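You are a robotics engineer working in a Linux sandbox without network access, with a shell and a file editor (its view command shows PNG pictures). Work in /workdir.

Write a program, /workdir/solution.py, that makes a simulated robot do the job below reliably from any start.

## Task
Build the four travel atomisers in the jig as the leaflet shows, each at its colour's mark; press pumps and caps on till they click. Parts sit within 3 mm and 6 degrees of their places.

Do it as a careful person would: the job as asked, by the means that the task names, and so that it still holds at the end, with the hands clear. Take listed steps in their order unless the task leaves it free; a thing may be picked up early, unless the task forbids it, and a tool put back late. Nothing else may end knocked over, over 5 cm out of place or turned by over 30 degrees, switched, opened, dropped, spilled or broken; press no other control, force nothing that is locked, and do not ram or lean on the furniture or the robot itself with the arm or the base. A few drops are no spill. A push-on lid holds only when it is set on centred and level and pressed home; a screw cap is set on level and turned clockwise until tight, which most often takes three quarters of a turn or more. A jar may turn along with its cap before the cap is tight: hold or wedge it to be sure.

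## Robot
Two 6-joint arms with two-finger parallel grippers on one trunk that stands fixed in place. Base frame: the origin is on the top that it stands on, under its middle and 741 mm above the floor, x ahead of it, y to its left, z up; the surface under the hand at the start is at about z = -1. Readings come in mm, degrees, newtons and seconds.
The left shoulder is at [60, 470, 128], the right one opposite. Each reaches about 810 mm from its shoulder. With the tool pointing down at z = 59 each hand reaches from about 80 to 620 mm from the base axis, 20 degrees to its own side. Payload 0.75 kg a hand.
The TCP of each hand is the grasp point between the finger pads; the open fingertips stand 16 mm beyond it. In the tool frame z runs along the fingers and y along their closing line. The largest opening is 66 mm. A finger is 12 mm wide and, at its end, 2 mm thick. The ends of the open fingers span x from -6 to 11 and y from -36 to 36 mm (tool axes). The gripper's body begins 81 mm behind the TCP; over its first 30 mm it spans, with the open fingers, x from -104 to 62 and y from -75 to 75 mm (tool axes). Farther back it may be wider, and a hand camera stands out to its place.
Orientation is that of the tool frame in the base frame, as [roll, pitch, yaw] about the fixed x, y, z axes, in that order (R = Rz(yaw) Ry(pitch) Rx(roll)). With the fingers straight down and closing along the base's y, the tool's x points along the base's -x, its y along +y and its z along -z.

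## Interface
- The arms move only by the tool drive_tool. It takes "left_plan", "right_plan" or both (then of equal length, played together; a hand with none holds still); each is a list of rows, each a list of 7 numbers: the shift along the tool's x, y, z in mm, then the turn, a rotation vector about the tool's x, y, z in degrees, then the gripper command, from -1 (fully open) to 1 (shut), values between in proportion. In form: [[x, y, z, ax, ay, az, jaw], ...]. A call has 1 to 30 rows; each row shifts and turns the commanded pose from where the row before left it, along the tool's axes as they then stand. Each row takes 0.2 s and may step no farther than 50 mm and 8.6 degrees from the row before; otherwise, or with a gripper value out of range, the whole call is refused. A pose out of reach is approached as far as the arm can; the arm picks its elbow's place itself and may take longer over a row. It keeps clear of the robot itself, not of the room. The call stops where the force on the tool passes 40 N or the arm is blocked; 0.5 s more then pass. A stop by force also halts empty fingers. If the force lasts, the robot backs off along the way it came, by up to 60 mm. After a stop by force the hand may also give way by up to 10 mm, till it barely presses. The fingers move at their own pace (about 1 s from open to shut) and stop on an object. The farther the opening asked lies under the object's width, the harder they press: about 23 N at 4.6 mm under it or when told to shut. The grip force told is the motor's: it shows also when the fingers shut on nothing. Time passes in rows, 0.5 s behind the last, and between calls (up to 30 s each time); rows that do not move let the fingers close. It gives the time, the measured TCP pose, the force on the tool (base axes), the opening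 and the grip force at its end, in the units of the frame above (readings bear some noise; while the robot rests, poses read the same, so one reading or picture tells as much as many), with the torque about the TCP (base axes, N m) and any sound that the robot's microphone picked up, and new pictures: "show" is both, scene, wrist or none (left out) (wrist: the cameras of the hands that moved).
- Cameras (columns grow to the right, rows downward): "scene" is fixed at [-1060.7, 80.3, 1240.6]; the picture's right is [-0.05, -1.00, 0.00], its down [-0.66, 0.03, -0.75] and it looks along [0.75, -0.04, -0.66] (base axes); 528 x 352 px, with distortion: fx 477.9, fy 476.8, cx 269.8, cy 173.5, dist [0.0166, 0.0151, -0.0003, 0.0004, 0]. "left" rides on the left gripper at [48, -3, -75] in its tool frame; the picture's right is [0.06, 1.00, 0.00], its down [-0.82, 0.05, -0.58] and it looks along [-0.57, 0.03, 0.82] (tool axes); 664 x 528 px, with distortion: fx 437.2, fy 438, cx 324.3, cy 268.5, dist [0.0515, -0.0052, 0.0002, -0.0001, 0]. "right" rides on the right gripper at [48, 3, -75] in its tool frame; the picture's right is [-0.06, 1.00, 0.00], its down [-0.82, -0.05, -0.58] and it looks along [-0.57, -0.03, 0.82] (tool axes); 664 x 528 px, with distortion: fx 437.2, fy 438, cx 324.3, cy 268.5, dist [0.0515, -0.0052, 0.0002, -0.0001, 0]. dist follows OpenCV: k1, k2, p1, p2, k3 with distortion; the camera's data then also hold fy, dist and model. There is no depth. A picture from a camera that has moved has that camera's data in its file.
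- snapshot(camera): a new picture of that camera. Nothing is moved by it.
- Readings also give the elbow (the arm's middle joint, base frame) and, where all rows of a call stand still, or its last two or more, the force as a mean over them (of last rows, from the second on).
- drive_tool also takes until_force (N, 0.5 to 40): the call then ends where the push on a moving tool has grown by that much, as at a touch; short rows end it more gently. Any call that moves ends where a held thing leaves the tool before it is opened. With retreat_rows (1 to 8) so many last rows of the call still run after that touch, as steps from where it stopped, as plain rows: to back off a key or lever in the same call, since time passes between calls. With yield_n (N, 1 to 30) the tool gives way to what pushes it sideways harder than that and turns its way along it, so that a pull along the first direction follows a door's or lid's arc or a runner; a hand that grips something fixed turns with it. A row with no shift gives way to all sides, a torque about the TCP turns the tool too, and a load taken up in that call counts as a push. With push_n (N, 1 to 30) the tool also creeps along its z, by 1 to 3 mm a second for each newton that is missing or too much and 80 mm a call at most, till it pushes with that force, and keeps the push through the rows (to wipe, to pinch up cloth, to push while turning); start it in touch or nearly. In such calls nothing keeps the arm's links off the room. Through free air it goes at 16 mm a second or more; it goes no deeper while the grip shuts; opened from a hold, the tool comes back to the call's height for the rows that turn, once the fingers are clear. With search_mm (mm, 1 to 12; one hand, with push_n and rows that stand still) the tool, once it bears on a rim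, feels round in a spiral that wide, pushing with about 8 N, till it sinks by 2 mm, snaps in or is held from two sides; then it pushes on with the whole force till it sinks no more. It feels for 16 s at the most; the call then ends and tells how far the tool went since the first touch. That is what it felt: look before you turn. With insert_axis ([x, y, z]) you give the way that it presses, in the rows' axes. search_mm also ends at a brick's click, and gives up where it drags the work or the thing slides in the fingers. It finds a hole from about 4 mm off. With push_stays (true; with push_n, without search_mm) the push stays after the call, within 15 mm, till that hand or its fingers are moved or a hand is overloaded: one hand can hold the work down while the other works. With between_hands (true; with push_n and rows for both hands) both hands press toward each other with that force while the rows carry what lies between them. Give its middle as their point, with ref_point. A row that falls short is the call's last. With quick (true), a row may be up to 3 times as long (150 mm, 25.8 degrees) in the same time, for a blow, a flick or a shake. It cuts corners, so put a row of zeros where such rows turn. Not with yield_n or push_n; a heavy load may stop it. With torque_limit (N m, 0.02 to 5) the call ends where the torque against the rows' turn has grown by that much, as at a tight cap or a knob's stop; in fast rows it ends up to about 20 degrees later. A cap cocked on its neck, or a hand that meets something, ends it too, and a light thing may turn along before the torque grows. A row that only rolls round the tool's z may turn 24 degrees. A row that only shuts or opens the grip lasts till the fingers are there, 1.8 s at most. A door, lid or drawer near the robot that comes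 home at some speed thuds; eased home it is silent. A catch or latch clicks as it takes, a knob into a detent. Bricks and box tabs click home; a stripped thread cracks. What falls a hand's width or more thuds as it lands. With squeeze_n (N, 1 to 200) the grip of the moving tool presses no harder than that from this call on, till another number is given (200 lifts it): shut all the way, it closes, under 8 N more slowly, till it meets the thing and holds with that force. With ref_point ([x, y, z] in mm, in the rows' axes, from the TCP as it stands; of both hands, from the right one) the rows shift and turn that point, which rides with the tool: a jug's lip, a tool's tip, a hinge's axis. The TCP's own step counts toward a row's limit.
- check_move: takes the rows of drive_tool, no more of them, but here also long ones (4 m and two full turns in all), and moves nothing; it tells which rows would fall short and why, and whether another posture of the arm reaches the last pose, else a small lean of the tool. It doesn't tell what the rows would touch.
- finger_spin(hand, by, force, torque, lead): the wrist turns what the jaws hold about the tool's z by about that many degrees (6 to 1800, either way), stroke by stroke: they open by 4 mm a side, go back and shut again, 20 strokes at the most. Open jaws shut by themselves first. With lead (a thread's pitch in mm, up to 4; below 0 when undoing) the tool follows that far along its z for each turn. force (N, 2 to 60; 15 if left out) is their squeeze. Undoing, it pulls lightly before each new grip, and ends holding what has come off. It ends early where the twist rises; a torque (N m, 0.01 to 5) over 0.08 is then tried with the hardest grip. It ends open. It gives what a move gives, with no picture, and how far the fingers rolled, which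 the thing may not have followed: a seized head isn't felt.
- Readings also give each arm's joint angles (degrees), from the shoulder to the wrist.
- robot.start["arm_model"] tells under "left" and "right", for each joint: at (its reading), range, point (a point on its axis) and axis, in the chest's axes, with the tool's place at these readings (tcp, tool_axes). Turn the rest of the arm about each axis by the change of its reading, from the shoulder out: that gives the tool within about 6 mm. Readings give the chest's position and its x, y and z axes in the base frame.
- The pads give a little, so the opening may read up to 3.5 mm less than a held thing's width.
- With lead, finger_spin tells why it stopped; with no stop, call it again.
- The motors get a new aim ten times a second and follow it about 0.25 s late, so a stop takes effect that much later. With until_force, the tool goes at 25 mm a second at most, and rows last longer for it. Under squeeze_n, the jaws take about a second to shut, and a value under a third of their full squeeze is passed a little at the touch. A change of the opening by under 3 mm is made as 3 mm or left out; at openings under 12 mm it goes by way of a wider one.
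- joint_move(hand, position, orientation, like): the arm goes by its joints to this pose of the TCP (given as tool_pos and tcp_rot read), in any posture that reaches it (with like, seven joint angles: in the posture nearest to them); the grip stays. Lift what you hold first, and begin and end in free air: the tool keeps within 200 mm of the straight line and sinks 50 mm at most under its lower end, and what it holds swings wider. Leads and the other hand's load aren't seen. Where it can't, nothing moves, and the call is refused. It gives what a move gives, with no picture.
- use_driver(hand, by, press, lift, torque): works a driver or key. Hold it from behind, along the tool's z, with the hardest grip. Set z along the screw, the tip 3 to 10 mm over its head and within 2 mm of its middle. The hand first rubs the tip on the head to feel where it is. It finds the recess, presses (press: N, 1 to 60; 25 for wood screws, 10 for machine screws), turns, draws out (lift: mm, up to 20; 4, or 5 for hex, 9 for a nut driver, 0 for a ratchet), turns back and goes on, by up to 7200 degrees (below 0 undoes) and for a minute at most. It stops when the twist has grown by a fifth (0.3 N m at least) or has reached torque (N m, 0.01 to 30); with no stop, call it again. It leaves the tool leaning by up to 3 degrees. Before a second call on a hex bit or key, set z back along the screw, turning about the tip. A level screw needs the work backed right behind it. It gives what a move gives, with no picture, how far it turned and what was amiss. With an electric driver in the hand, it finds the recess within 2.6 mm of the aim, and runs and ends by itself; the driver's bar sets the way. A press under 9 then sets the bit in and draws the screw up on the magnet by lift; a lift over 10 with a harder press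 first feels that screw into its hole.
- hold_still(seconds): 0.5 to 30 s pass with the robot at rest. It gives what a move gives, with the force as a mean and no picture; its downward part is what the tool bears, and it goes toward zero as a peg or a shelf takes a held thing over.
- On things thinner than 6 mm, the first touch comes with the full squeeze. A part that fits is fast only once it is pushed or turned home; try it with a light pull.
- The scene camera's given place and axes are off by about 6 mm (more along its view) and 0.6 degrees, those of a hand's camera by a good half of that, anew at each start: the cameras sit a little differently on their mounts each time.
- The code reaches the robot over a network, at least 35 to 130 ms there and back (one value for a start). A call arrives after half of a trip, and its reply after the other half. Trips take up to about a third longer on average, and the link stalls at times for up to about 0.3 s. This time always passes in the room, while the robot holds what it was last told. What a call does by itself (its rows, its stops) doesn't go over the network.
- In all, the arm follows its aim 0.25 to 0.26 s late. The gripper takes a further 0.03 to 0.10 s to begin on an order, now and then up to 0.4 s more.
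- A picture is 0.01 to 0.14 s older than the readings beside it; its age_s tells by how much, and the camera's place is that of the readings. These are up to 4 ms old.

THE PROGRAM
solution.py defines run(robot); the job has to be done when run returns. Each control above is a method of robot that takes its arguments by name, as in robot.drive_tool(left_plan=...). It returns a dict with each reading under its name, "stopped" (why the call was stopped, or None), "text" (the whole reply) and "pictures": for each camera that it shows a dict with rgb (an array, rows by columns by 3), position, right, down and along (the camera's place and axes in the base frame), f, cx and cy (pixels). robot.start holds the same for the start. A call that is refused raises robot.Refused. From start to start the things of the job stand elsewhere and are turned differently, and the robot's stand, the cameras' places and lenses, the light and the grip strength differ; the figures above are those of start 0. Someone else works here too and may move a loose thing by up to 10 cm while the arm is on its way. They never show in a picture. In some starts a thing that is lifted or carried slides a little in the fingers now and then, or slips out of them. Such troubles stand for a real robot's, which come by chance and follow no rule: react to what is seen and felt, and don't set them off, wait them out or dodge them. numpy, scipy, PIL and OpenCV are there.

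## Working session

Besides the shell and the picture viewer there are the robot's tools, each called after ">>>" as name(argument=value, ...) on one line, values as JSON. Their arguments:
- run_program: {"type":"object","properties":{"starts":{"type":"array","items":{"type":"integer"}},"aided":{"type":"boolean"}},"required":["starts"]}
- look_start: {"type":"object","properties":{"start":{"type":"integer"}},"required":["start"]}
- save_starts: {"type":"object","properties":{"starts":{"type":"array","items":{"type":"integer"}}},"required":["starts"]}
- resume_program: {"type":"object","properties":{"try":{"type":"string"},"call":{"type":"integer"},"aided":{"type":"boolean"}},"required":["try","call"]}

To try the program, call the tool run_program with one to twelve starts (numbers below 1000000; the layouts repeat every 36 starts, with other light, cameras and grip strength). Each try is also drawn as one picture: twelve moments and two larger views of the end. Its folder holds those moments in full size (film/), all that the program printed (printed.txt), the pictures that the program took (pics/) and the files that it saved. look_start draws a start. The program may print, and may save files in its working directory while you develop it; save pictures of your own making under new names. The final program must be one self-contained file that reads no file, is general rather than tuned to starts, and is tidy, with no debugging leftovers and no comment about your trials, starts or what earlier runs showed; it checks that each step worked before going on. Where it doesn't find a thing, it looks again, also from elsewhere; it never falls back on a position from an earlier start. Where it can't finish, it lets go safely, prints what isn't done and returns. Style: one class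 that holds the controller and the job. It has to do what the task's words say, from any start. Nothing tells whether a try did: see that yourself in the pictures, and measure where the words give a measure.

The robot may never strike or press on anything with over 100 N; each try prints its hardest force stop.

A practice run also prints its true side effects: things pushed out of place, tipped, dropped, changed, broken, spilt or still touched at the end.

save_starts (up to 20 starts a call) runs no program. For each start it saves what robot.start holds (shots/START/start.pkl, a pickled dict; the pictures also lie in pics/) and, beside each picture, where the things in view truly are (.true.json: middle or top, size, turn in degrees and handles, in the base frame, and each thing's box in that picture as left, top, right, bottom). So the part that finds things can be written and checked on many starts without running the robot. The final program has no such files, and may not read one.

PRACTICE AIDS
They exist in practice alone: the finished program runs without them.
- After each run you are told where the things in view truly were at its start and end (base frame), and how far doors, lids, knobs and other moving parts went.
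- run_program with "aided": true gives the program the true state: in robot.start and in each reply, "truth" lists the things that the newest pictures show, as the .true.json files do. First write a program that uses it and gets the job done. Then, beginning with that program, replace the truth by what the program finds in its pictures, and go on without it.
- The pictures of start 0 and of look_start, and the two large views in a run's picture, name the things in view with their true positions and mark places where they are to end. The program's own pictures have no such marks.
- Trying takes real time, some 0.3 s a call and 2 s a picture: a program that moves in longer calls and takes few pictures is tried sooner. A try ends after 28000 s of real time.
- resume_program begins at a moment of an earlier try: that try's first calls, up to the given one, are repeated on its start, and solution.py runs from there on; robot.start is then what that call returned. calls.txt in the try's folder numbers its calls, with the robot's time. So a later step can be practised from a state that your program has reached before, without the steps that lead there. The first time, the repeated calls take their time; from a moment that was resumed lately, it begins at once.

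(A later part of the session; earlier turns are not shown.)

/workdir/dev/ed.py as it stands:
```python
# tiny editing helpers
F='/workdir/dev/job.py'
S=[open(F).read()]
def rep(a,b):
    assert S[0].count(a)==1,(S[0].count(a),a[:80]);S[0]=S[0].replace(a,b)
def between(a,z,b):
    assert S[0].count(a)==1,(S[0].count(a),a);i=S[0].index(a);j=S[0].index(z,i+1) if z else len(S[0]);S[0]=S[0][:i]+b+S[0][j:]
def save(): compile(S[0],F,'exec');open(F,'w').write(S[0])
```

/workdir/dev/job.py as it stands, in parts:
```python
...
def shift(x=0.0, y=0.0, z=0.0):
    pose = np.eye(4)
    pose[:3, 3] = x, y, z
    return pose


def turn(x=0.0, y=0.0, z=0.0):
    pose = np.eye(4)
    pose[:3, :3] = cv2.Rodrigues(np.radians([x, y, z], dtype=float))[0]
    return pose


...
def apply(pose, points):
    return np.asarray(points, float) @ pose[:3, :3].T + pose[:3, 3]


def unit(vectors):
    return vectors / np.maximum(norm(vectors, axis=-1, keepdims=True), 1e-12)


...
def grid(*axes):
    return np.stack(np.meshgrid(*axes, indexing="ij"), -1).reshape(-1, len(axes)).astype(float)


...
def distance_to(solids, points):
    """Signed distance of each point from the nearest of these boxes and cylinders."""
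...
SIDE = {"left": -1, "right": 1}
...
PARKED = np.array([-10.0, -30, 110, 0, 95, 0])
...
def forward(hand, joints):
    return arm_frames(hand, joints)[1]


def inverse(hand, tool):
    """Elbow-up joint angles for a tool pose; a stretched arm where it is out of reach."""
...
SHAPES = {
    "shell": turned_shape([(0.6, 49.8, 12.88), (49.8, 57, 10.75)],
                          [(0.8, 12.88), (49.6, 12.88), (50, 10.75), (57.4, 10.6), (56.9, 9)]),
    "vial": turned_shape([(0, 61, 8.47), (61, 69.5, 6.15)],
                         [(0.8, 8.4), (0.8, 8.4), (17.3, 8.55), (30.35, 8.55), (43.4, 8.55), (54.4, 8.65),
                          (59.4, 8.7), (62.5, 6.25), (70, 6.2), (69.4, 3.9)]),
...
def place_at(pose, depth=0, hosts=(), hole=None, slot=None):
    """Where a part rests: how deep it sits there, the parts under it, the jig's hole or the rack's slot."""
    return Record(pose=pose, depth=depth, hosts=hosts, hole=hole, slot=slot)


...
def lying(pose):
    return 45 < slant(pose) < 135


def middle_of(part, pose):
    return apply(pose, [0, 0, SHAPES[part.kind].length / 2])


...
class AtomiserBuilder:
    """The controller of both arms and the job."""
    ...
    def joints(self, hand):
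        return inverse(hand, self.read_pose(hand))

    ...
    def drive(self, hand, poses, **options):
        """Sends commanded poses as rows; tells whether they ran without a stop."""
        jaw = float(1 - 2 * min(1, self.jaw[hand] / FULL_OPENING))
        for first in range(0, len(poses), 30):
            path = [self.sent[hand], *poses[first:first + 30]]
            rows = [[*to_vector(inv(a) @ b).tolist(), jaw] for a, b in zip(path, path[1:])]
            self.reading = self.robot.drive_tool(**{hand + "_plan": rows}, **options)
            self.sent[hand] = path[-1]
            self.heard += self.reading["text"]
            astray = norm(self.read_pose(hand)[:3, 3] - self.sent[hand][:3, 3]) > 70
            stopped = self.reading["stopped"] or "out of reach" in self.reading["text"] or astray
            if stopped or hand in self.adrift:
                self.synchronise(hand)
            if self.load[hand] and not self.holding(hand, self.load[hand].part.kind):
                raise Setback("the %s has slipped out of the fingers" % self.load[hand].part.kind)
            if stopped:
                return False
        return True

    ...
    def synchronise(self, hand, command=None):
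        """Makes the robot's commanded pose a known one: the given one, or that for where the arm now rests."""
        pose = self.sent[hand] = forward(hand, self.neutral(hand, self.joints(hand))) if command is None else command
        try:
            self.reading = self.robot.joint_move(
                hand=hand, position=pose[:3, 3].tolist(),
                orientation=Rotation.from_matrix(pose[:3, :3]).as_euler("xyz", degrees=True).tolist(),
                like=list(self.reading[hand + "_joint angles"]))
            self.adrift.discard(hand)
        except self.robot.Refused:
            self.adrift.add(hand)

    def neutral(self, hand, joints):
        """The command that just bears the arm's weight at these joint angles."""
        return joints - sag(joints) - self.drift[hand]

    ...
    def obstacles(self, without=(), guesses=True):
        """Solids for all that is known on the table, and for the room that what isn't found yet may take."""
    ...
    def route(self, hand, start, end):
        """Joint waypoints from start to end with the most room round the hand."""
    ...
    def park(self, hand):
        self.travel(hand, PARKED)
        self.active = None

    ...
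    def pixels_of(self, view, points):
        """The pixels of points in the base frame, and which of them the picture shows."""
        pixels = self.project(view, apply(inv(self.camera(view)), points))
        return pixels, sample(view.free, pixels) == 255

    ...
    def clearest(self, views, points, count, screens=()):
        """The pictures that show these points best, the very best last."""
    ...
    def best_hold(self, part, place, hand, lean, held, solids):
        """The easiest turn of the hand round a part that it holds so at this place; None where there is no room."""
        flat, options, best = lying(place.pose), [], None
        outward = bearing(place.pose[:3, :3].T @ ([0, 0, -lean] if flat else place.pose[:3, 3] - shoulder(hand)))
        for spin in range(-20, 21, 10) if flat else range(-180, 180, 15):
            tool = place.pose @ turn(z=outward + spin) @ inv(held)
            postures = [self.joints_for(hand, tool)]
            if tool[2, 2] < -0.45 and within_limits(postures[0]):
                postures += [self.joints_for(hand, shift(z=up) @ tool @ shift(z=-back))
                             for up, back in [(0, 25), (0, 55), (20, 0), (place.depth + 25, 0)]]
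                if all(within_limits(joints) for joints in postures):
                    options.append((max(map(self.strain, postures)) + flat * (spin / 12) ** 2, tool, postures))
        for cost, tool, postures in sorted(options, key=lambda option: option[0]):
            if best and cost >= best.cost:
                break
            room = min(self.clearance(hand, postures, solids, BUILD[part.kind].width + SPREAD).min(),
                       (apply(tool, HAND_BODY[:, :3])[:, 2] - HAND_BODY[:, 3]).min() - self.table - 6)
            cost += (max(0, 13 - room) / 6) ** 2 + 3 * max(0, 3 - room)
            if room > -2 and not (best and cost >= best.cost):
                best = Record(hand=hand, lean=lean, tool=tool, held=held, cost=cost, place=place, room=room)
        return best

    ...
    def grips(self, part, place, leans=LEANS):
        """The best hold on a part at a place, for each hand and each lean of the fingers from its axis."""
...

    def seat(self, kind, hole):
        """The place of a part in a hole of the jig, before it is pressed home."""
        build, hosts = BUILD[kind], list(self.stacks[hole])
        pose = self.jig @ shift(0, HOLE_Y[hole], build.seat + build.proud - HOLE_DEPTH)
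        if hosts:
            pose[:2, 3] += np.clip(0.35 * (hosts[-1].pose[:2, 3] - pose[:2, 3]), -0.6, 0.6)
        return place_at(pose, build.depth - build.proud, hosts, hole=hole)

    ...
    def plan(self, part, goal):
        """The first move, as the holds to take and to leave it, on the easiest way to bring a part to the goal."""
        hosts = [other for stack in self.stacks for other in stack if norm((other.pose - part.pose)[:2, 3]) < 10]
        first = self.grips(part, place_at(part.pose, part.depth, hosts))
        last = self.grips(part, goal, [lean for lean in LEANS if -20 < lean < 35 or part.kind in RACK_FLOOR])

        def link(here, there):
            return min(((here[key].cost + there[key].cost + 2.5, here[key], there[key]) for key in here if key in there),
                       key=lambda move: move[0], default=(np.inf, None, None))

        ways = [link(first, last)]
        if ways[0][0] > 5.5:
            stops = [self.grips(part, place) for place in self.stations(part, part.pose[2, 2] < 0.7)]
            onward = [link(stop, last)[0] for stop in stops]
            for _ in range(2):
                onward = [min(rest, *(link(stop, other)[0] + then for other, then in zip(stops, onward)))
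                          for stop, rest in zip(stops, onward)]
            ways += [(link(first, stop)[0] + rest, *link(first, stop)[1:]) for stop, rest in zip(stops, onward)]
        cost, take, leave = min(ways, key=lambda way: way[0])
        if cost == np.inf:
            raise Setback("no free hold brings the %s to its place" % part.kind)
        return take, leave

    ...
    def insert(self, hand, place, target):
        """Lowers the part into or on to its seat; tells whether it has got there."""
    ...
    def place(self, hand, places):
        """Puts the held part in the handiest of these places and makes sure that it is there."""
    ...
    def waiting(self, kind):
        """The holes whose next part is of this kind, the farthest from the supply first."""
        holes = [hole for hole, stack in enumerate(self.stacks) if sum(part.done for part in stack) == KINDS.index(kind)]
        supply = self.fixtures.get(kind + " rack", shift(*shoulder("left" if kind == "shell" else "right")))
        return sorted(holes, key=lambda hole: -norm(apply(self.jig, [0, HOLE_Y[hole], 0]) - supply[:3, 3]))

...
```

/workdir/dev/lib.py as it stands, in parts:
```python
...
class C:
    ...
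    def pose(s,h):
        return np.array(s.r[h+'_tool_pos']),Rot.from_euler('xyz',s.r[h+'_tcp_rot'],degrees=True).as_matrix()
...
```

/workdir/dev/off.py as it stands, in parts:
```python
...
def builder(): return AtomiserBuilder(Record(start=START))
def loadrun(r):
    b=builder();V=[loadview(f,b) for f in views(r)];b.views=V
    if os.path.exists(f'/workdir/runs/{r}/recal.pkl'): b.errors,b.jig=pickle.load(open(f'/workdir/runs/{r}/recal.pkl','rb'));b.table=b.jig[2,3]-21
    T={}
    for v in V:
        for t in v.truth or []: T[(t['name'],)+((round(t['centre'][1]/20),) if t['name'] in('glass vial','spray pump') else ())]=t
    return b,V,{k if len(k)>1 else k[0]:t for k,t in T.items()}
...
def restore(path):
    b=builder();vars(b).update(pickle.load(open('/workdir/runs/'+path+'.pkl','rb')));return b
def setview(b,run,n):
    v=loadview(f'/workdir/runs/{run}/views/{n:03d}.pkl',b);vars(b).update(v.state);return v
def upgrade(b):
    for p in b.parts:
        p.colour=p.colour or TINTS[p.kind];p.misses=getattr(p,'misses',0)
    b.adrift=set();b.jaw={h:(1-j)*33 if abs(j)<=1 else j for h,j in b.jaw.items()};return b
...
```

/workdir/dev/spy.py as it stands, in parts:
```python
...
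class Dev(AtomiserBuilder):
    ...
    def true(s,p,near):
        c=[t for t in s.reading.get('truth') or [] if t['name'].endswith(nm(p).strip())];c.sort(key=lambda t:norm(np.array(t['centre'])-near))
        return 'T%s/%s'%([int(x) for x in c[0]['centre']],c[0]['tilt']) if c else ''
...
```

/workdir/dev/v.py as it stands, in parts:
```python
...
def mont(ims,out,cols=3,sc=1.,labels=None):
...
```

View /workdir/runs/033_start105/film.png

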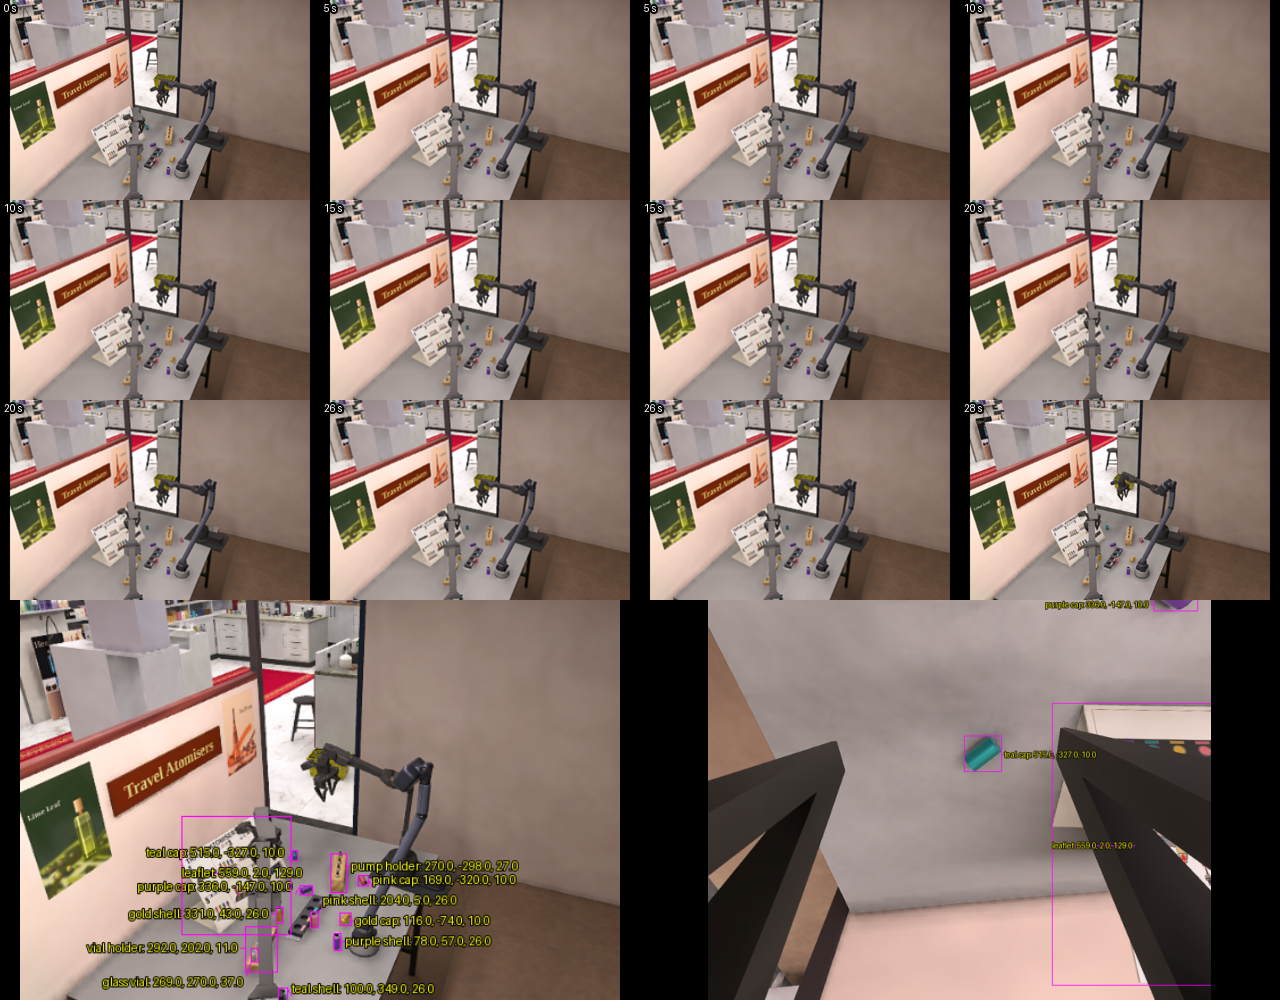

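>>> save_starts(starts=[105])

```text
shots/105: start.pkl, pics/000_scene.true.json, pics/000_right.true.json, pics/000_left.true.json
```

```bash
cd /workdir/dev; python - <<'E'
import pickle,glob,numpy as np
from off import *
R=[]
for f in sorted(glob.glob('../shots/*/start.pkl'),key=lambda f:int(f.split('/')[2])):
    s=pickle.load(open(f,'rb'))
    for h in SIDE:
        q=s[h+'_joint angles']
        if q[3]<58 or '105' in f: print(f.split('/')[2],h,q,s[h+'_tool_pos'],s[h+'_wrist_force'])
print(len(glob.glob('../shots/*')))
s=pickle.load(open('../shots/105/start.pkl','rb'))
b=AtomiserBuilder(Record(start=s))
for h in SIDE: print(h,b.joints(h),np.array(b.route(h,b.joints(h),PARKED)))
E
```

```text
1 left [52.0, 19.6, 0.0, 56.4, 0.0, 104.9, 51.9] [333.9, 120.1, 263.8] [-0.3, -0.9, 0.7]
2 right [55.0, 33.6, 0.0, 43.3, 0.0, 103.9, 54.8] [349.6, -56.3, 213.4] [1.6, 2.3, -0.1]
3 right [54.0, 27.6, 0.0, 54.2, 0.0, 99.0, 54.0] [345.4, -76.7, 208.8] [0.0, -1.1, -0.5]
4 left [55.3, 39.1, 0.0, 29.3, 0.0, 112.6, 55.1] [350.8, 49.9, 234.0] [1.7, -0.2, 0.6]
5 left [55.1, 34.3, 0.0, 42.8, 0.0, 103.8, 55.0] [350.5, 54.0, 209.4] [0.1, -0.8, 1.3]
6 right [61.4, 26.5, 0.0, 45.3, 0.1, 109.1, 61.3] [284.5, -57.9, 263.8] [0.0, -0.5, -0.2]
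7 right [55.5, 37.1, 0.0, 38.0, 0.0, 105.9, 55.4] [351.3, -45.4, 208.9] [-1.6, -2.5, -1.3]
10 right [55.3, 35.4, 0.0, 40.6, 0.0, 104.9, 55.1] [350.5, -50.7, 211.3] [0.7, 1.5, 0.7]
20 right [55.0, 33.8, 0.0, 43.9, 0.1, 103.3, 54.9] [349.8, -55.2, 208.1] [-1.0, -0.6, -1.1]
21 right [53.6, 26.8, 0.0, 52.1, 0.0, 102.0, 53.5] [344.4, -84.0, 226.8] [-0.7, -1.0, 0.0]
22 left [54.3, 29.4, 0.0, 50.8, 0.0, 100.6, 54.1] [347.3, 70.8, 211.4] [0.4, -0.3, -0.1]
33 left [61.6, 28.6, 0.0, 41.3, 0.0, 110.9, 61.5] [285.9, 52.4, 266.4] [-1.1, 1.6, -1.3]
105 left [56.5, 49.1, 0.0, 14.2, 0.0, 116.8, 56.3] [354.8, 25.3, 214.2] [-0.4, -0.2, 0.0]
105 right [19.2, -4.5, 0.0, 85.7, -0.1, 99.4, 19.2] [372.2, -361.7, 278.2] [1.3, 0.7, -0.4]
37
left [ 56.48  48.86  14.74  -0.06 116.48  56.35] [[ 56.48  22.95  46.41  -0.06  86.72  56.38]
 [-10.   -24.7   88.12  -0.   111.58   0.  ]
 [-10.   -30.   110.     0.    95.     0.  ]]
right [19.22 -4.53 85.68 -0.15 99.32 19.2 ] [[-10. -30. 110.   0.  95.   0.]]
```

```bash
cd /workdir; cat > solution.py <<'E'
import sys; sys.path.insert(0,'/workdir/dev')
from job import *
def run(robot):
    b=AtomiserBuilder(robot)
    for h in SIDE:
        for k in range(4):
            q=b.joints(h)
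            if q[2]>52: break
            fold=60-q[2]
            t=q+fold*np.array([0,-.7,1,0,-.3,0])
            P=forward(h,t)
            r=b.reading=robot.joint_move(hand=h,position=P[:3,3].tolist(),orientation=Rotation.from_matrix(P[:3,:3]).as_euler('xyz',degrees=True).tolist(),like=np.insert(t,2,0).tolist())
            print(h,t.round(1),r[h+'_joint angles'],r[h+'_wrist_force'],r['stopped'],r['time_s'],[l for l in r['text'].split('\n') if not l.startswith(('left_','right_','chest','time'))])
E
```

```text
(no output)
```

>>> run_program(starts=[105])

```text
start 105: the program ran to its end; ended at 2 s after 1 calls; force stops 0; side effects: none; picture: runs/035_start105/film.png
truly, at the start (base frame, mm): pink shell middle [204.0, 5.0, 26.0], turned 166.0 degrees; glass vial middle [269.0, 270.0, 37.0], turned -72.0 degrees; gold shell middle [331.0, 43.0, 26.0], turned -125.0 degrees; glass vial middle [284.0, 225.0, 37.0], turned -72.0 degrees; teal shell middle [100.0, 349.0, 26.0], turned 26.0 degrees; purple shell middle [78.0, 57.0, 26.0], turned -23.0 degrees; glass vial middle [314.0, 134.0, 37.0], turned -72.0 degrees; pink cap middle [169.0, -320.0, 10.0], turned 83.0 degrees; gold cap middle [116.0, -74.0, 10.0], turned -147.0 degrees; teal cap middle [515.0, -327.0, 10.0], turned -105.0 degrees; purple cap middle [336.0, -147.0, 10.0], turned -25.0 degrees; leaflet middle [559.0, 2.0, 129.0], turned -92.0 degrees; pump holder middle [270.0, -298.0, 27.0], turned -65.0 degrees; vial holder middle [292.0, 202.0, 11.0], turned -72.0 degrees
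truly, at the end (base frame, mm): pink shell middle [204.0, 5.0, 26.0], turned 166.0 degrees; glass vial middle [269.0, 270.0, 37.0], turned -72.0 degrees; gold shell middle [331.0, 43.0, 26.0], turned -125.0 degrees; teal shell middle [100.0, 349.0, 26.0], turned 26.0 degrees; purple shell middle [78.0, 57.0, 26.0], turned -23.0 degrees; glass vial middle [314.0, 134.0, 37.0], turned -72.0 degrees; pink cap middle [169.0, -320.0, 10.0], turned 83.0 degrees; gold cap middle [116.0, -74.0, 10.0], turned -147.0 degrees; teal cap middle [515.0, -327.0, 10.0], turned -105.0 degrees; purple cap middle [336.0, -147.0, 10.0], turned -25.0 degrees; vial holder middle [292.0, 202.0, 11.0], turned -72.0 degrees; pump holder middle [270.0, -298.0, 27.0], turned -65.0 degrees; leaflet middle [559.0, 2.0, 129.0], turned -92.0 degrees
left [ 5.650e+01  1.720e+01  6.000e+01 -1.000e-01  1.029e+02  5.640e+01] [56.2, 19.5, 0.0, 60.7, 0.1, 102.9, 56.0] [11.5, -15.2, 5.4] None 1.7 []
```

>>> save_starts(starts=[2000,2001,2002,2003,2004,2005,2006,2007,2008,2009,2010,2011,2012,2013,2014,2015,2016,2017,2018,2019])

```text
shots/2000: start.pkl, pics/000_scene.true.json, pics/000_right.true.json, pics/000_left.true.json
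shots/2001: start.pkl, pics/000_scene.true.json, pics/000_right.true.json, pics/000_left.true.json
shots/2002: start.pkl, pics/000_scene.true.json, pics/000_right.true.json, pics/000_left.true.json
shots/2003: start.pkl, pics/000_scene.true.json, pics/000_right.true.json, pics/000_left.true.json
shots/2004: start.pkl, pics/000_scene.true.json, pics/000_right.true.json, pics/000_left.true.json
shots/2005: start.pkl, pics/000_scene.true.json, pics/000_right.true.json, pics/000_left.true.json
shots/2006: start.pkl, pics/000_scene.true.json, pics/000_right.true.json, pics/000_left.true.json
shots/2007: start.pkl, pics/000_scene.true.json, pics/000_right.true.json, pics/000_left.true.json
shots/2008: start.pkl, pics/000_scene.true.json, pics/000_right.true.json, pics/000_left.true.json
shots/2009: start.pkl, pics/000_scene.true.json, pics/000_right.true.json, pics/000_left.true.json
shots/2010: start.pkl, pics/000_scene.true.json, pics/000_right.true.json, pics/000_left.true.json
shots/2011: start.pkl, pics/000_scene.true.json, pics/000_right.true.json, pics/000_left.true.json
shots/2012: start.pkl, pics/000_scene.true.json, pics/000_right.true.json, pics/000_left.true.json
shots/2013: start.pkl, pics/000_scene.true.json, pics/000_right.true.json, pics/000_left.true.json
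shots/2014: start.pkl, pics/000_scene.true.json, pics/000_right.true.json, pics/000_left.true.json
shots/2015: start.pkl, pics/000_scene.true.json, pics/000_right.true.json, pics/000_left.true.json
shots/2016: start.pkl, pics/000_scene.true.json, pics/000_right.true.json, pics/000_left.true.json
shots/2017: start.pkl, pics/000_scene.true.json, pics/000_right.true.json, pics/000_left.true.json
shots/2018: start.pkl, pics/000_scene.true.json, pics/000_right.true.json, pics/000_left.true.json
shots/2019: start.pkl, pics/000_scene.true.json, pics/000_right.true.json, pics/000_left.true.json
```

```bash
cd /workdir/dev; python - <<'E'
import pickle,glob,numpy as np,json
from off import *
R=[];P=[]
for f in sorted(glob.glob('../shots/*/start.pkl'),key=lambda f:int(f.split('/')[2])):
    s=pickle.load(open(f,'rb'));n=int(f.split('/')[2])
    for h in SIDE:
        q=s[h+'_joint angles'];R.append(q);P.append(np.array(s[h+'_tool_pos'])*[1,-SIDE[h],1])
        if q[3]<35 and n>200: print(n,n%36,h,q,s[h+'_tool_pos'])
    d=norm(np.array(s['left_tool_pos'])-s['right_tool_pos'])
    if d<330: print('close',n,d)
R=np.array(R);P=np.array(P);print(R.min(0),R.max(0),P.min(0),P.max(0))
# do layouts repeat exactly?
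def T(n):
    d={}
    for f in glob.glob(f'../shots/{n}/pics/*.true.json'):
        j=json.load(open(f));j=j if isinstance(j,list) else j.get('things',j)
        for t in j: d[t['name']]=t['centre']
    return d
for n in (105,2000,2001):
    a,b=T(n),T(n%36)
    print(n,{k:np.subtract(a[k],b[k]).tolist() for k in a if k in b and k not in('glass vial','spray pump')})
E
```

```text
close 1 265.1848223409477
close 2 265.2345754233411
close 3 329.47086365868535
close 4 291.5375962033027
close 6 323.8107780788033
close 8 269.5334858602916
close 10 281.1016364235541
close 11 239.77101576295664
close 14 287.2800898078389
close 15 234.0796872861889
close 18 320.5604311202491
close 19 302.926278160215
close 21 314.3653606872105
close 23 298.6009209630808
close 24 321.36717318357205
close 25 328.3787751971799
close 26 320.83269783486844
close 27 285.9943006425128
close 28 282.9167722140205
close 29 290.6165858997039
close 31 329.81475103457694
close 32 260.57469178721095
close 33 299.97524897897824
close 34 306.7473390267632
close 35 306.6907236940824
2000 20 right [55.9, 40.1, 0.0, 32.7, 0.1, 108.2, 55.9] [352.4, -37.4, 207.7]
close 2001 312.5775583755174
2002 22 left [55.9, 40.1, 0.0, 32.2, 0.0, 108.6, 55.7] [352.6, 38.3, 210.8]
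close 2002 253.60354887106763
close 2003 325.7529431946855
close 2004 304.04279304071656
close 2005 268.8448809257859
close 2006 256.6010327336973
close 2008 276.215386971834
close 2009 239.825290576286
close 2010 324.72334378667637
close 2011 272.4656675619885
close 2012 287.87375705333056
close 2013 292.5835607138583
close 2014 265.90174877198535
close 2016 301.4026708574428
close 2017 228.07899947167428
close 2018 255.85671771520873
close 2019 322.18623496356884
[ -0.2 -14.3   0.   14.2  -0.2  85.3   0. ] [  61.6   49.1    0.    99.3    0.3  116.8   61.5] [ 263.6   25.3  204. ] [ 395.7  470.6  325.4]
105 {'pink shell': [0.0, 0.0, 0.0], 'gold shell': [0.0, 0.0, 0.0], 'teal shell': [0.0, 0.0, 0.0], 'purple shell': [0.0, 0.0, 0.0], 'pink cap': [0.0, 0.0, 0.0], 'gold cap': [0.0, 0.0, 0.0], 'teal cap': [0.0, 0.0, 0.0], 'purple cap': [0.0, 0.0, 0.0], 'pump holder': [0.0, 0.0, 0.0]}
2000 {'pink shell': [0.0, 0.0, 0.0], 'gold shell': [0.0, 0.0, 0.0], 'teal shell': [0.0, 0.0, 0.0], 'purple shell': [0.0, 0.0, 0.0], 'pink cap': [0.0, 0.0, 0.0], 'gold cap': [0.0, 0.0, 0.0], 'teal cap': [0.0, 0.0, 0.0], 'purple cap': [0.0, 0.0, 0.0], 'pump holder': [0.0, 0.0, 0.0], 'leaflet': [0.0, 0.0, 0.0]}
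2001 {'pink shell': [0.0, 0.0, 0.0], 'gold shell': [0.0, 0.0, 0.0], 'teal shell': [0.0, 0.0, 0.0], 'purple shell': [0.0, 0.0, 0.0], 'pink cap': [0.0, 0.0, 0.0], 'gold cap': [0.0, 0.0, 0.0], 'teal cap': [0.0, 0.0, 0.0], 'purple cap': [0.0, 0.0, 0.0]}
```

View /workdir/runs/033_start108/film.png

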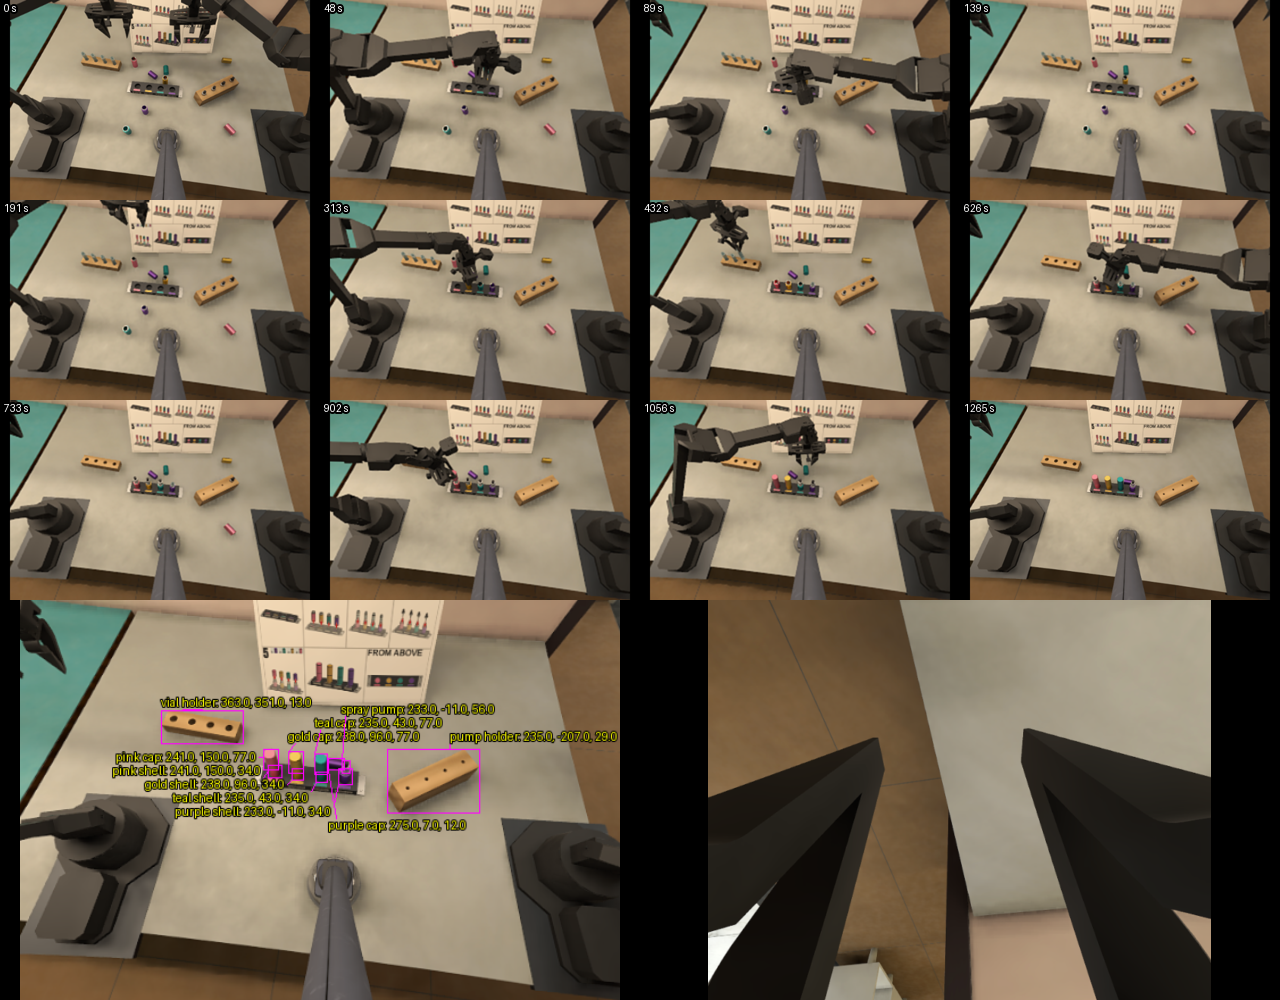

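```bash
cd /workdir/dev; cat > e2.py <<'E'
from ed import *
rep('like=list(self.reading[hand + "_joint angles"]))','like=np.insert(inverse(hand, pose), 2, 0).tolist())')
rep('''    def neutral(self, hand, joints):''','''    def take_over(self, hand):
        """Gives the arm its first command; a stretched arm reads false forces, so its elbow is bent."""
        joints = self.joints(hand)
        joints += max(0, 58 - joints[2]) * np.array([0, -0.7, 1, 0, -0.3, 0])
        self.synchronise(hand, forward(hand, self.neutral(hand, joints)))

    def neutral(self, hand, joints):''')
rep('''            self.synchronise(hand)
            self.park(hand)''','''            self.take_over(hand)
            self.park(hand)''')
rep('range(-20, 21, 10) if flat','range(-30, 31, 10) if flat')
rep('''    def seat(self, kind, hole):''','''    def first_grips(self, part):
        """The holds on a part where it is. Where it lies close along something, the open fingers stand off
        its middle, and the near one rolls it clear as they close."""
        hosts = [other for stack in self.stacks for other in stack if norm((other.pose - part.pose)[:2, 3]) < 10]
        holds = self.grips(part, place_at(part.pose, part.depth, hosts))
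        if lying(part.pose) and not any(hold.room > 4 and hold.cost < 6 for hold in holds.values()):
            across = unit(np.cross(part.pose[:3, 2], [0, 0, 1]))
            for aside in (-11, -8, -4, 4, 8, 11):
                for key, hold in self.grips(part, place_at(shift(*aside * across) @ part.pose)).items():
                    hold.cost += (aside / 3.5) ** 2
                    if key not in holds or hold.cost < holds[key].cost:
                        holds[key] = hold
        return holds

    def seat(self, kind, hole):''')
rep('''        hosts = [other for stack in self.stacks for other in stack if norm((other.pose - part.pose)[:2, 3]) < 10]
        first = self.grips(part, place_at(part.pose, part.depth, hosts))
''','''        first = self.first_grips(part)
''')
save()
E
python e2.py; cat t25.py | head -30; python - <<'E'
import pickle
s=pickle.load(open('../shots/0/start.pkl','rb'))
print(s['arm_model']['left']['axis'],s['arm_model']['left']['point'])
E
ls ../runs/031_start26
```

```text
# planner feasibility for caps on all stored layouts
from off import *
import job
for f in sorted(glob.glob('/workdir/runs/0[23][901]_*/ready.pkl'))[int(sys.argv[1])::2]:
    r=f.split('/')[-2];fs=glob.glob(f'/workdir/runs/{r}/pump?.pkl')
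    if len(fs)<4: continue
    b=upgrade(restore(r+'/'+os.path.basename(max(fs,key=os.path.getmtime))[:-4]));out=[]
    for hole in b.waiting('cap'):
        p=[p for p in b.parts if p.kind=='cap' and p.colour==b.marks[hole]][0];s=''
        for k in range(6):
            try: a,c=b.plan(p,b.seat('cap',hole))
            except Setback: s+='FAIL';break
            s+='%d/%d '%(a.room,c.room)
            b.put(p,c.place if c.place.depth else place_at(c.tool@c.held))
            if c.place.hole is not None: p.done=True;break
        out.append(s)
    print(r,'| '.join(out),flush=True)
[[0.0, 0.0, -1.0], [0.4559, 0.89, 0.0], [0.0, 0.0, 0.0], [0.4559, 0.89, 0.0], [-0.8863, 0.454, -0.0916], [0.456, 0.89, -0.0013], [0.0112, -0.0043, 0.9999]] [[60.0, 470.0, -48.0], [60.0, 470.0, 0.0], [60.0, 470.0, 0.0], [111.0, 443.9, 300.5], [288.3, 353.1, 318.8], [376.9, 307.7, 327.9], [375.8, 308.1, 223.2]]
calls.txt
cap0.pkl
cap1.pkl
cap2.pkl
cap3.pkl
film
film.png
log.txt
pics
printed.txt
pump0.pkl
pump1.pkl
pump2.pkl
pump3.pkl
ready.pkl
shell0.pkl
shell1.pkl
shell2.pkl
shell3.pkl
solution.py
trace.pkl
vial0.pkl
vial1.pkl
vial2.pkl
vial3.pkl
views
```

```bash
cd /workdir/dev; cat > t26.py <<'E'
# planner feasibility after a part is moved by up to 10 cm
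from off import *
rng=np.random.default_rng(int(sys.argv[1]));t0=time.time();n=0;bad=0;tight=0
runs=[f.split('/')[-2] for f in sorted(glob.glob('/workdir/runs/0[23][901]_*/ready.pkl'))]
while time.time()-t0<540:
    r=runs[rng.integers(len(runs))];kind=rng.choice(['cap','cap','cap','shell'])
    fs=sorted(glob.glob(f'/workdir/runs/{r}/pump?.pkl')+glob.glob(f'/workdir/runs/{r}/cap?.pkl'),key=os.path.getmtime)[3:7] if kind=='cap' else [f'/workdir/runs/{r}/ready.pkl']+sorted(glob.glob(f'/workdir/runs/{r}/shell?.pkl'),key=os.path.getmtime)[:3]
    if len(fs)<4: continue
    b=upgrade(restore(r+'/'+os.path.basename(fs[rng.integers(4)])[:-4]))
    if not b.waiting(kind): continue
    hole=b.waiting(kind)[0];p=[p for p in b.parts if p.kind==kind and p.colour==b.marks[hole]][0]
    m=middle_of(p,p.pose);a=rng.uniform(0,6.28);d=rng.uniform(50,100)
    p.pose=shift(*(m+[d*np.cos(a),d*np.sin(a),0]))@turn(z=rng.uniform(-90,90))@shift(*-m)@p.pose
    gap=distance_to(b.obstacles([p]),apply(p.pose,SHAPES[kind].points)).min()
    if gap<0: continue
    n+=1
    m=middle_of(p,p.pose)
    if gap>45 and m[0]<430: continue
    try: a,c=b.plan(p,b.seat(kind,hole));s='room %.0f cost %.0f off %.0f'%(a.room,a.cost,norm((a.place.pose-p.pose)[:3,3]));k=a.room<3 or a.cost>12;tight+=k
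    except Setback: s='FAIL';bad+=1;k=1
    if k: print(r,kind,m.round(),'gap %.0f'%gap,'solid',np.argmin([distance_to([x],apply(p.pose,SHAPES[kind].points)).min() for x in b.obstacles([p])]),len(b.obstacles([p])),list(b.fixtures)[0],s,flush=True)
print(n,bad,tight)
E
export OMP_NUM_THREADS=1; python t26.py 1 > o1.txt & python t26.py 2 > o2.txt; wait; cat o1.txt o2.txt
```

```text
031_start56 cap [317. -54.  10.] gap 3 solid 9 51 leaflet room 3 cost 5 off 4
029_start6 cap [ 164. -472.   12.] gap 1 solid 5 51 leaflet FAIL
031_start34 shell [  78.  374.   26.] gap 5 solid 3 51 leaflet room -1 cost 21 off 0
031_start29 cap [ 390. -220.    6.] gap 2 solid 9 51 leaflet room 3 cost 11 off 8
031_start56 cap [421. -59.  10.] gap 5 solid 7 51 leaflet room 3 cost 11 off 8
031_start50 cap [544. -55.  11.] gap 1 solid 7 51 leaflet room 3 cost 16 off 8
029_start7 cap [ 346. -269.   10.] gap 20 solid 9 51 leaflet room 3 cost 6 off 0
029_start8 cap [ 166. -439.   10.] gap 9 solid 5 51 leaflet room 1 cost 25 off 11
031_start33 cap [ 140. -400.   11.] gap 15 solid 5 51 leaflet FAIL
595 2 7
031_start34 shell [  94.  378.   26.] gap 5 solid 3 51 leaflet room -1 cost 20 off 0
031_start35 shell [ 126.  395.   26.] gap 7 solid 3 51 leaflet FAIL
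029_start2 cap [ 360. -106.   11.] gap 6 solid 9 51 leaflet room 2 cost 13 off 8
031_start56 cap [409. -16.   9.] gap 6 solid 7 51 leaflet FAIL
030_start17 shell [ 122.  395.   25.] gap 4 solid 3 51 leaflet FAIL
031_start26 cap [ 197. -406.    3.] gap 4 solid 45 51 leaflet room 1 cost 14 off 4
029_start10 cap [ 64.  30.  11.] gap 7 solid 0 51 leaflet room 4 cost 14 off 8
030_start18 cap [212. -79.  11.] gap 2 solid 45 51 leaflet FAIL
031_start33 cap [ 152. -418.   11.] gap 3 solid 5 51 leaflet room 0 cost 26 off 11
031_start30 cap [ 374. -221.   11.] gap 4 solid 48 51 leaflet room 3 cost 13 off 11
627 4 6
```

```bash
cd /workdir; for s in 1 5 7 8 10 11; do echo == $s; grep -E "CHECK DROP|SEARCH|found|SURVEY|END" runs/032_start$s/log.txt | sed 's/  */ /g' | cut -c1-125 | grep -v "is not found" | head -24; done; cat dev/v.py
```

```text
== 1
145/205 SURVEY v41 cal 22 0.9 1.9 [291.9 -49.4 16.1 0. 0. 7. ] ['leaflet', 'pump rack', 'vial rack'] missing []
160/248 CHECK DROP purple shell [211. -48.6 139.5]/2 T[216, -49, 141]/2
165/256 SEARCH purple shell [ 301.3 -130.8 155.8]
177/275 found [398.6 -93.2 8. ]/90 T[404, -93, 9]/90
373/532 CHECK DROP vial [327.3 8.8 156.6]/15 T[332, 9, 158]/15
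378/541 SEARCH vial [ 303.6 -130.6 208.3]
482/690 SURVEY v109 cal 22 0.9 1.9 [291.9 -49.4 16.1 0. 0. 7. ] ['leaflet', 'pump rack', 'vial rack'] missing []
482/690 found [320.6 7.9 29.9]/0 T[326, 8, 31]/0
626/879 CHECK DROP pump [ 348.1 -111. 134.4]/1 T[353, -111, 136]/0
631/887 SEARCH pump [281.9 31.5 135.8]
849/1200 SURVEY v204 cal 22 0.9 1.9 [291.9 -49.4 16.1 0. 0. 7. ] ['leaflet', 'pump rack', 'vial rack'] missing [' pump']
849/1200 found False
1021/1398 CHECK DROP gold cap [ 336.4 -368.8 122.8]/90 T[340, -368, 124]/90
1026/1406 SEARCH gold cap [ 216.8 -240.6 120.2]
1050/1438 found [ 315.7 -367.4 16.9]/0 
1759/2141 END [2, 3, 4, 4]
== 5
145/211 SURVEY v41 cal 22 1.4 2.5 [263.8 -68.1 18.1 0. 0. 0.5] ['leaflet', 'pump rack', 'vial rack'] missing []
195/291 SEARCH teal shell [387.8 14.1 47.2]
203/310 found [387.1 13.3 26.6]/0 T[387, 11, 25]/0
218/330 CHECK DROP gold shell [264.2 -40.6 72.9]/1 T[264, -41, 72]/1
223/337 SEARCH gold shell [263.1 -38.5 67.9]
444/648 SURVEY v121 cal 22 1.4 2.5 [263.8 -68.1 18.1 0. 0. 0.5] ['leaflet', 'pump rack', 'vial rack'] missing ['gold shell']
444/648 found False
570/809 CHECK DROP vial [263. -95.3 115.7]/0 T[262, -95, 115]/1
575/816 SEARCH vial [263.9 -94.8 115.5]
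581/824 found [263.8 -95.4 40.9]/0 T[264, -96, 40]/0
587/839 SEARCH vial [263.8 -95.4 40.9]
593/847 found [263.8 -95.4 40.9]/0 T[264, -96, 40]/0
597/853 SEARCH vial [263.8 -95.4 40.9]
603/862 found [263.8 -95.4 40.9]/0 T[264, -96, 40]/0
738/1027 CHECK DROP pump [263.5 -95.6 137. ]/0 T[264, -97, 136]/1
743/1034 SEARCH pump [264.2 -95.1 137.5]
749/1042 found [263.9 -95.2 56. ]/0 T[264, -97, 54]/0
847/1154 SEARCH pink cap [ 185.8 -355.8 9.6]
1048/1423 SURVEY v246 cal 22 1.4 2.5 [263.8 -68.1 18.1 0. 0. 0.5] ['leaflet', 'pump rack', 'vial rack'] missing ['gold shell'
1048/1423 found [ 199. -417.7 8. ]/90 T[200, -418, 9]/90
1197/1626 CHECK DROP teal cap [379.1 -74.5 43.2]/0 T[379, -76, 42]/1
1202/1633 SEARCH teal cap [378.9 -74.7 41.6]
1411/1918 SURVEY v331 cal 22 1.4 2.5 [263.8 -68.1 18.1 0. 0. 0.5] ['leaflet', 'pump rack', 'vial rack'] missing ['gold shell'
1411/1918 found [379.2 -75.5 17.2]/0 T[380, -76, 18]/0
== 7
139/195 SURVEY v40 cal 22 1.2 2.3 [287.1 31.8 18.3 0. 0. 8. ] ['leaflet', 'pump rack', 'vial rack'] missing []
256/346 CHECK DROP pink shell [296.9 321.5 121.5]/1 T[304, 319, 121]/1
261/354 SEARCH pink shell [272.2 109.4 110.7]
473/637 SURVEY v126 cal 22 1.2 2.3 [287.1 31.8 18.3 0. 0. 8. ] ['leaflet', 'pump rack', 'vial rack'] missing ['pink shell']
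473/637 found False
553/736 CHECK DROP vial [274.5 216.1 153.3]/1 T[280, 213, 153]/1
558/744 SEARCH vial [283.5 56. 158.7]
774/1047 SURVEY v209 cal 22 1.2 2.3 [287.1 31.8 18.3 0. 0. 8. ] ['leaflet', 'pump rack', 'vial rack'] missing ['pink shell']
774/1047 found [359.9 222.4 6.2]/90 T[366, 219, 4]/90
924/1261 CHECK DROP pump [ 341.4 -135.7 153.4]/1 T[341, -139, 152]/1
929/1269 SEARCH pump [299. -51.3 136.8]
1144/1578 SURVEY v297 cal 22 1.2 2.3 [287.1 31.8 18.3 0. 0. 8. ] ['leaflet', 'pump rack', 'vial rack'] missing ['pink shell']
1144/1578 found [ 417.1 -190.8 6.4]/87 T[415, -196, 4]/90
1411/1926 CHECK DROP purple cap [ 181. -340. 62.4]/89 T[178, -342, 61]/91
1416/1934 SEARCH purple cap [ 177.5 -342.8 144. ]
1617/2204 SURVEY v399 cal 22 1.2 2.3 [287.1 31.8 18.3 0. 0. 8. ] ['leaflet', 'pump rack', 'vial rack'] missing ['pink shell']
1617/2204 found [ 180.8 -347.7 10. ]/90 T[178, -350, 8]/90
1763/2375 END [0, 4, 4, 4]
== 8
142/205 SURVEY v41 cal 22 1.0 1.8 [294. -50.3 20.7 0. 0. 6.2] ['leaflet', 'pump rack', 'vial rack'] missing []
225/336 CHECK DROP gold shell [291.7 -23.6 73.1]/0 T[291, -24, 71]/0
230/344 SEARCH gold shell [291.9 -23.7 73.1]
447/650 SURVEY v121 cal 22 1.0 1.8 [294. -50.3 20.7 0. 0. 6.2] ['leaflet', 'pump rack', 'vial rack'] missing ['gold shell']
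447/650 found False
566/801 CHECK DROP vial [283.8 31.3 119.3]/0 T[283, 32, 117]/1
571/809 SEARCH vial [283.9 29.7 118.9]
787/1110 SURVEY v209 cal 22 1.0 1.8 [294. -50.3 20.7 0. 0. 6.2] ['leaflet', 'pump rack', 'vial rack'] missing ['gold shell']
787/1110 found [377.1 -31.3 8.9]/90 T[376, -31, 5]/90
808/1145 SEARCH vial [376. -31.2 127.2]
1017/1442 SURVEY v277 cal 22 1.0 1.8 [294. -50.3 20.7 0. 0. 6.2] ['leaflet', 'pump rack', 'vial rack'] missing ['gold shell']
1017/1442 found [373. 34.3 7.8]/90 T[371, 35, 5]/90
1169/1650 CHECK DROP pump [ 303. -128.4 142.7]/0 T[303, -128, 140]/1
1174/1659 SEARCH pump [ 302.8 -128.7 142.6]
1180/1669 found [ 302.9 -130.8 58.6]/0 T[303, -130, 55]/0
1461/2015 CHECK DROP purple cap [ 169.3 -135. 34.5]/90 T[168, -135, 32]/90
1466/2024 SEARCH purple cap [ 169.2 -135.2 34.3]
1671/2312 SURVEY v401 cal 22 1.0 1.8 [294. -50.3 20.7 0. 0. 6.2] ['leaflet', 'pump rack', 'vial rack'] missing ['gold shell']
1671/2312 found [ 178.1 -124.6 10.3]/90 T[177, -124, 9]/90
1780/2460 END [4, 0, 4, 4]
== 10
147/219 SURVEY v41 cal 22 1.4 2.2 [204.1 111.2 19.3 0. 0. 12.3] ['leaflet', 'pump rack', 'vial rack'] missing []
165/261 SEARCH purple shell [219.7 32.7 113. ]
178/280 found [ 420.4 -211.4 11.5]/90 T[423, -209, 10]/90
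307/434 CHECK DROP purple shell [ 391. -210.1 73.1]/90 T[394, -206, 71]/91
312/443 SEARCH purple shell [ 364.9 -209.4 73. ]
318/449 found [ 404.4 -217.8 12.6]/90 T[408, -213, 10]/90
495/678 CHECK DROP vial [247.3 344.2 132.6]/1 T[243, 346, 132]/1
500/688 SEARCH vial [186.9 191.1 120.6]
718/1003 SURVEY v167 cal 22 1.4 2.2 [204.1 111.2 19.3 0. 0. 12.3] ['leaflet', 'pump rack', 'vial rack'] missing [' vial']
718/1003 found False
883/1233 SEARCH gold cap [117.7 7.1 9.5]
1100/1565 SURVEY v251 cal 22 1.4 2.2 [204.1 111.2 19.3 0. 0. 12.3] ['leaflet', 'pump rack', 'vial rack'] missing [' vial']
1100/1565 found [137.3 98.6 9.7]/90 T[135, 98, 10]/90
1458/2036 END [1, 4, 4, 4]
== 11
138/197 SURVEY v40 cal 22 1.6 2.5 [267.2 131.4 15.7 0. 0. 7.9] ['leaflet', 'pump rack', 'vial rack'] missing []
250/339 CHECK DROP pink shell [256.5 211.9 67.3]/0 T[251, 209, 64]/1
255/346 SEARCH pink shell [256.9 211.5 66.7]
465/625 SURVEY v125 cal 22 1.6 2.5 [267.2 131.4 15.7 0. 0. 7.9] ['leaflet', 'pump rack', 'vial rack'] missing ['pink shell']
465/625 found False
1046/1344 END [0, 4, 4, 4]
import sys, cv2, numpy as np, pickle
def mont(ims,out,cols=3,sc=1.,labels=None):
    o=[]
    for i,im in enumerate(ims):
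        im=np.ascontiguousarray(im[:,:,::-1]) if im.ndim==3 else cv2.cvtColor(im,cv2.COLOR_GRAY2BGR)
        im=cv2.resize(im,None,fx=sc,fy=sc,interpolation=cv2.INTER_AREA if sc<1 else cv2.INTER_CUBIC)
        cv2.putText(im,str(labels[i] if labels is not None else i),(3,14),0,.5,(0,0,255),1);o.append(im)
    H=max(i.shape[0] for i in o);W=max(i.shape[1] for i in o)
    o=[np.pad(i,((0,H-i.shape[0]),(0,W-i.shape[1]),(0,0))) for i in o]
    while len(o)%cols:o.append(o[0]*0)
    cv2.imwrite(out,np.vstack([np.hstack(o[i:i+cols]) for i in range(0,len(o),cols)]))
def plot(ys,title='',W=620,H=200,xs=None):
    im=np.full((H,W,3),255,np.uint8);lo=min(map(np.min,ys));hi=max(map(np.max,ys))+1e-9
    for y,c in zip(ys,[(0,0,255),(255,0,0),(0,160,0),(0,0,0)]):
        x=np.arange(len(y))/(len(y)-1) if xs is None else (xs-xs.min())/np.ptp(xs)
        p=np.c_[10+x*(W-20),H-8-(np.array(y)-lo)/(hi-lo)*(H-30)].astype(np.int32)
        if xs is None: cv2.polylines(im,[p],False,c,1)
        for a in p: cv2.circle(im,tuple(map(int,a)),2,c,-1)
    cv2.putText(im,'%s [%.2f..%.2f]'%(title,lo,hi),(40,14),0,.5,(0,0,0),1);im[-1]=0;im[:,-1]=0;return im
```

```bash
cd /workdir/dev; cat > t27.py <<'E'
from off import *
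CASES=[('032_start1','spray pump',138,204),('032_start5','gold shell',54,121),('032_start7','pink shell',60,126),('032_start8','gold shell',54,121),('032_start10','glass vial',101,167),('032_start11','pink shell',58,125)]
if __name__=='__main__':
  ims=[]
  for r,name,a,z in CASES:
    b=builder();V=[setview(b,r,n) for n in range(a,z+1)]
    kind=name.split()[1];known=[middle_of(p,p.pose) for p in b.parts if p.kind==kind and p.pose is not None]
    T=[t for v in V[5:] for t in v.truth or [] if t['name']==name and min(norm(np.array(t['centre'])-k) for k in known)>14]
    print(r,len(T),T[:1],[v.tag for v in V[:3]])
    if not T: continue
    c=np.array(T[0]['centre'],float)
    for v in b.clearest(V[2:],c+grid(*[[-15,15]]*3),3):
        px=b.pixels_of(v,c[None])[0][0];ims.append(cv2.getRectSubPix(v.rgb,(200,200),tuple(px)))
  mont(ims,'/tmp/a.png',6,1.0)
E
python t27.py
```

```text
032_start1 59 [{'name': 'spray pump', 'centre': [331.0, -100.0, 27.0], 'size': [18.0, 18.0, 78.0], 'yaw': 83.0, 'tilt': 90, 'foot_top_z': [16.0, 38.0]}] ['look_at', 'look_at', 'look_at']
032_start5 63 [{'name': 'gold shell', 'centre': [255.0, -63.0, 47.0], 'size': [26.0, 26.0, 58.0], 'yaw': -82.0, 'tilt': 0, 'foot_top_z': [18.0, 76.0]}] ['look_at', 'look_at', 'look_at']
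032_start7 62 [{'name': 'pink shell', 'centre': [245.0, 329.0, 36.0], 'size': [26.0, 26.0, 58.0], 'yaw': 77.0, 'tilt': 90, 'foot_top_z': [20.0, 52.0]}] ['look_at', 'look_at', 'look_at']
032_start8 63 [{'name': 'gold shell', 'centre': [289.0, -3.0, 31.0], 'size': [26.0, 26.0, 58.0], 'yaw': 17.0, 'tilt': 90, 'foot_top_z': [13.0, 49.0]}] ['look_in_hand', 'look_at', 'look_at']
032_start10 62 [{'name': 'glass vial', 'centre': [244.0, 309.0, 33.0], 'size': [17.0, 17.0, 70.0], 'yaw': 179.0, 'tilt': 90, 'foot_top_z': [22.0, 44.0]}] ['look_in_hand', 'look_at', 'look_at']
032_start11 63 [{'name': 'pink shell', 'centre': [243.0, 181.0, 25.0], 'size': [26.0, 26.0, 58.0], 'yaw': 144.0, 'tilt': 89, 'foot_top_z': [8.0, 41.0]}] ['look_in_hand', 'look_at', 'look_at']
```

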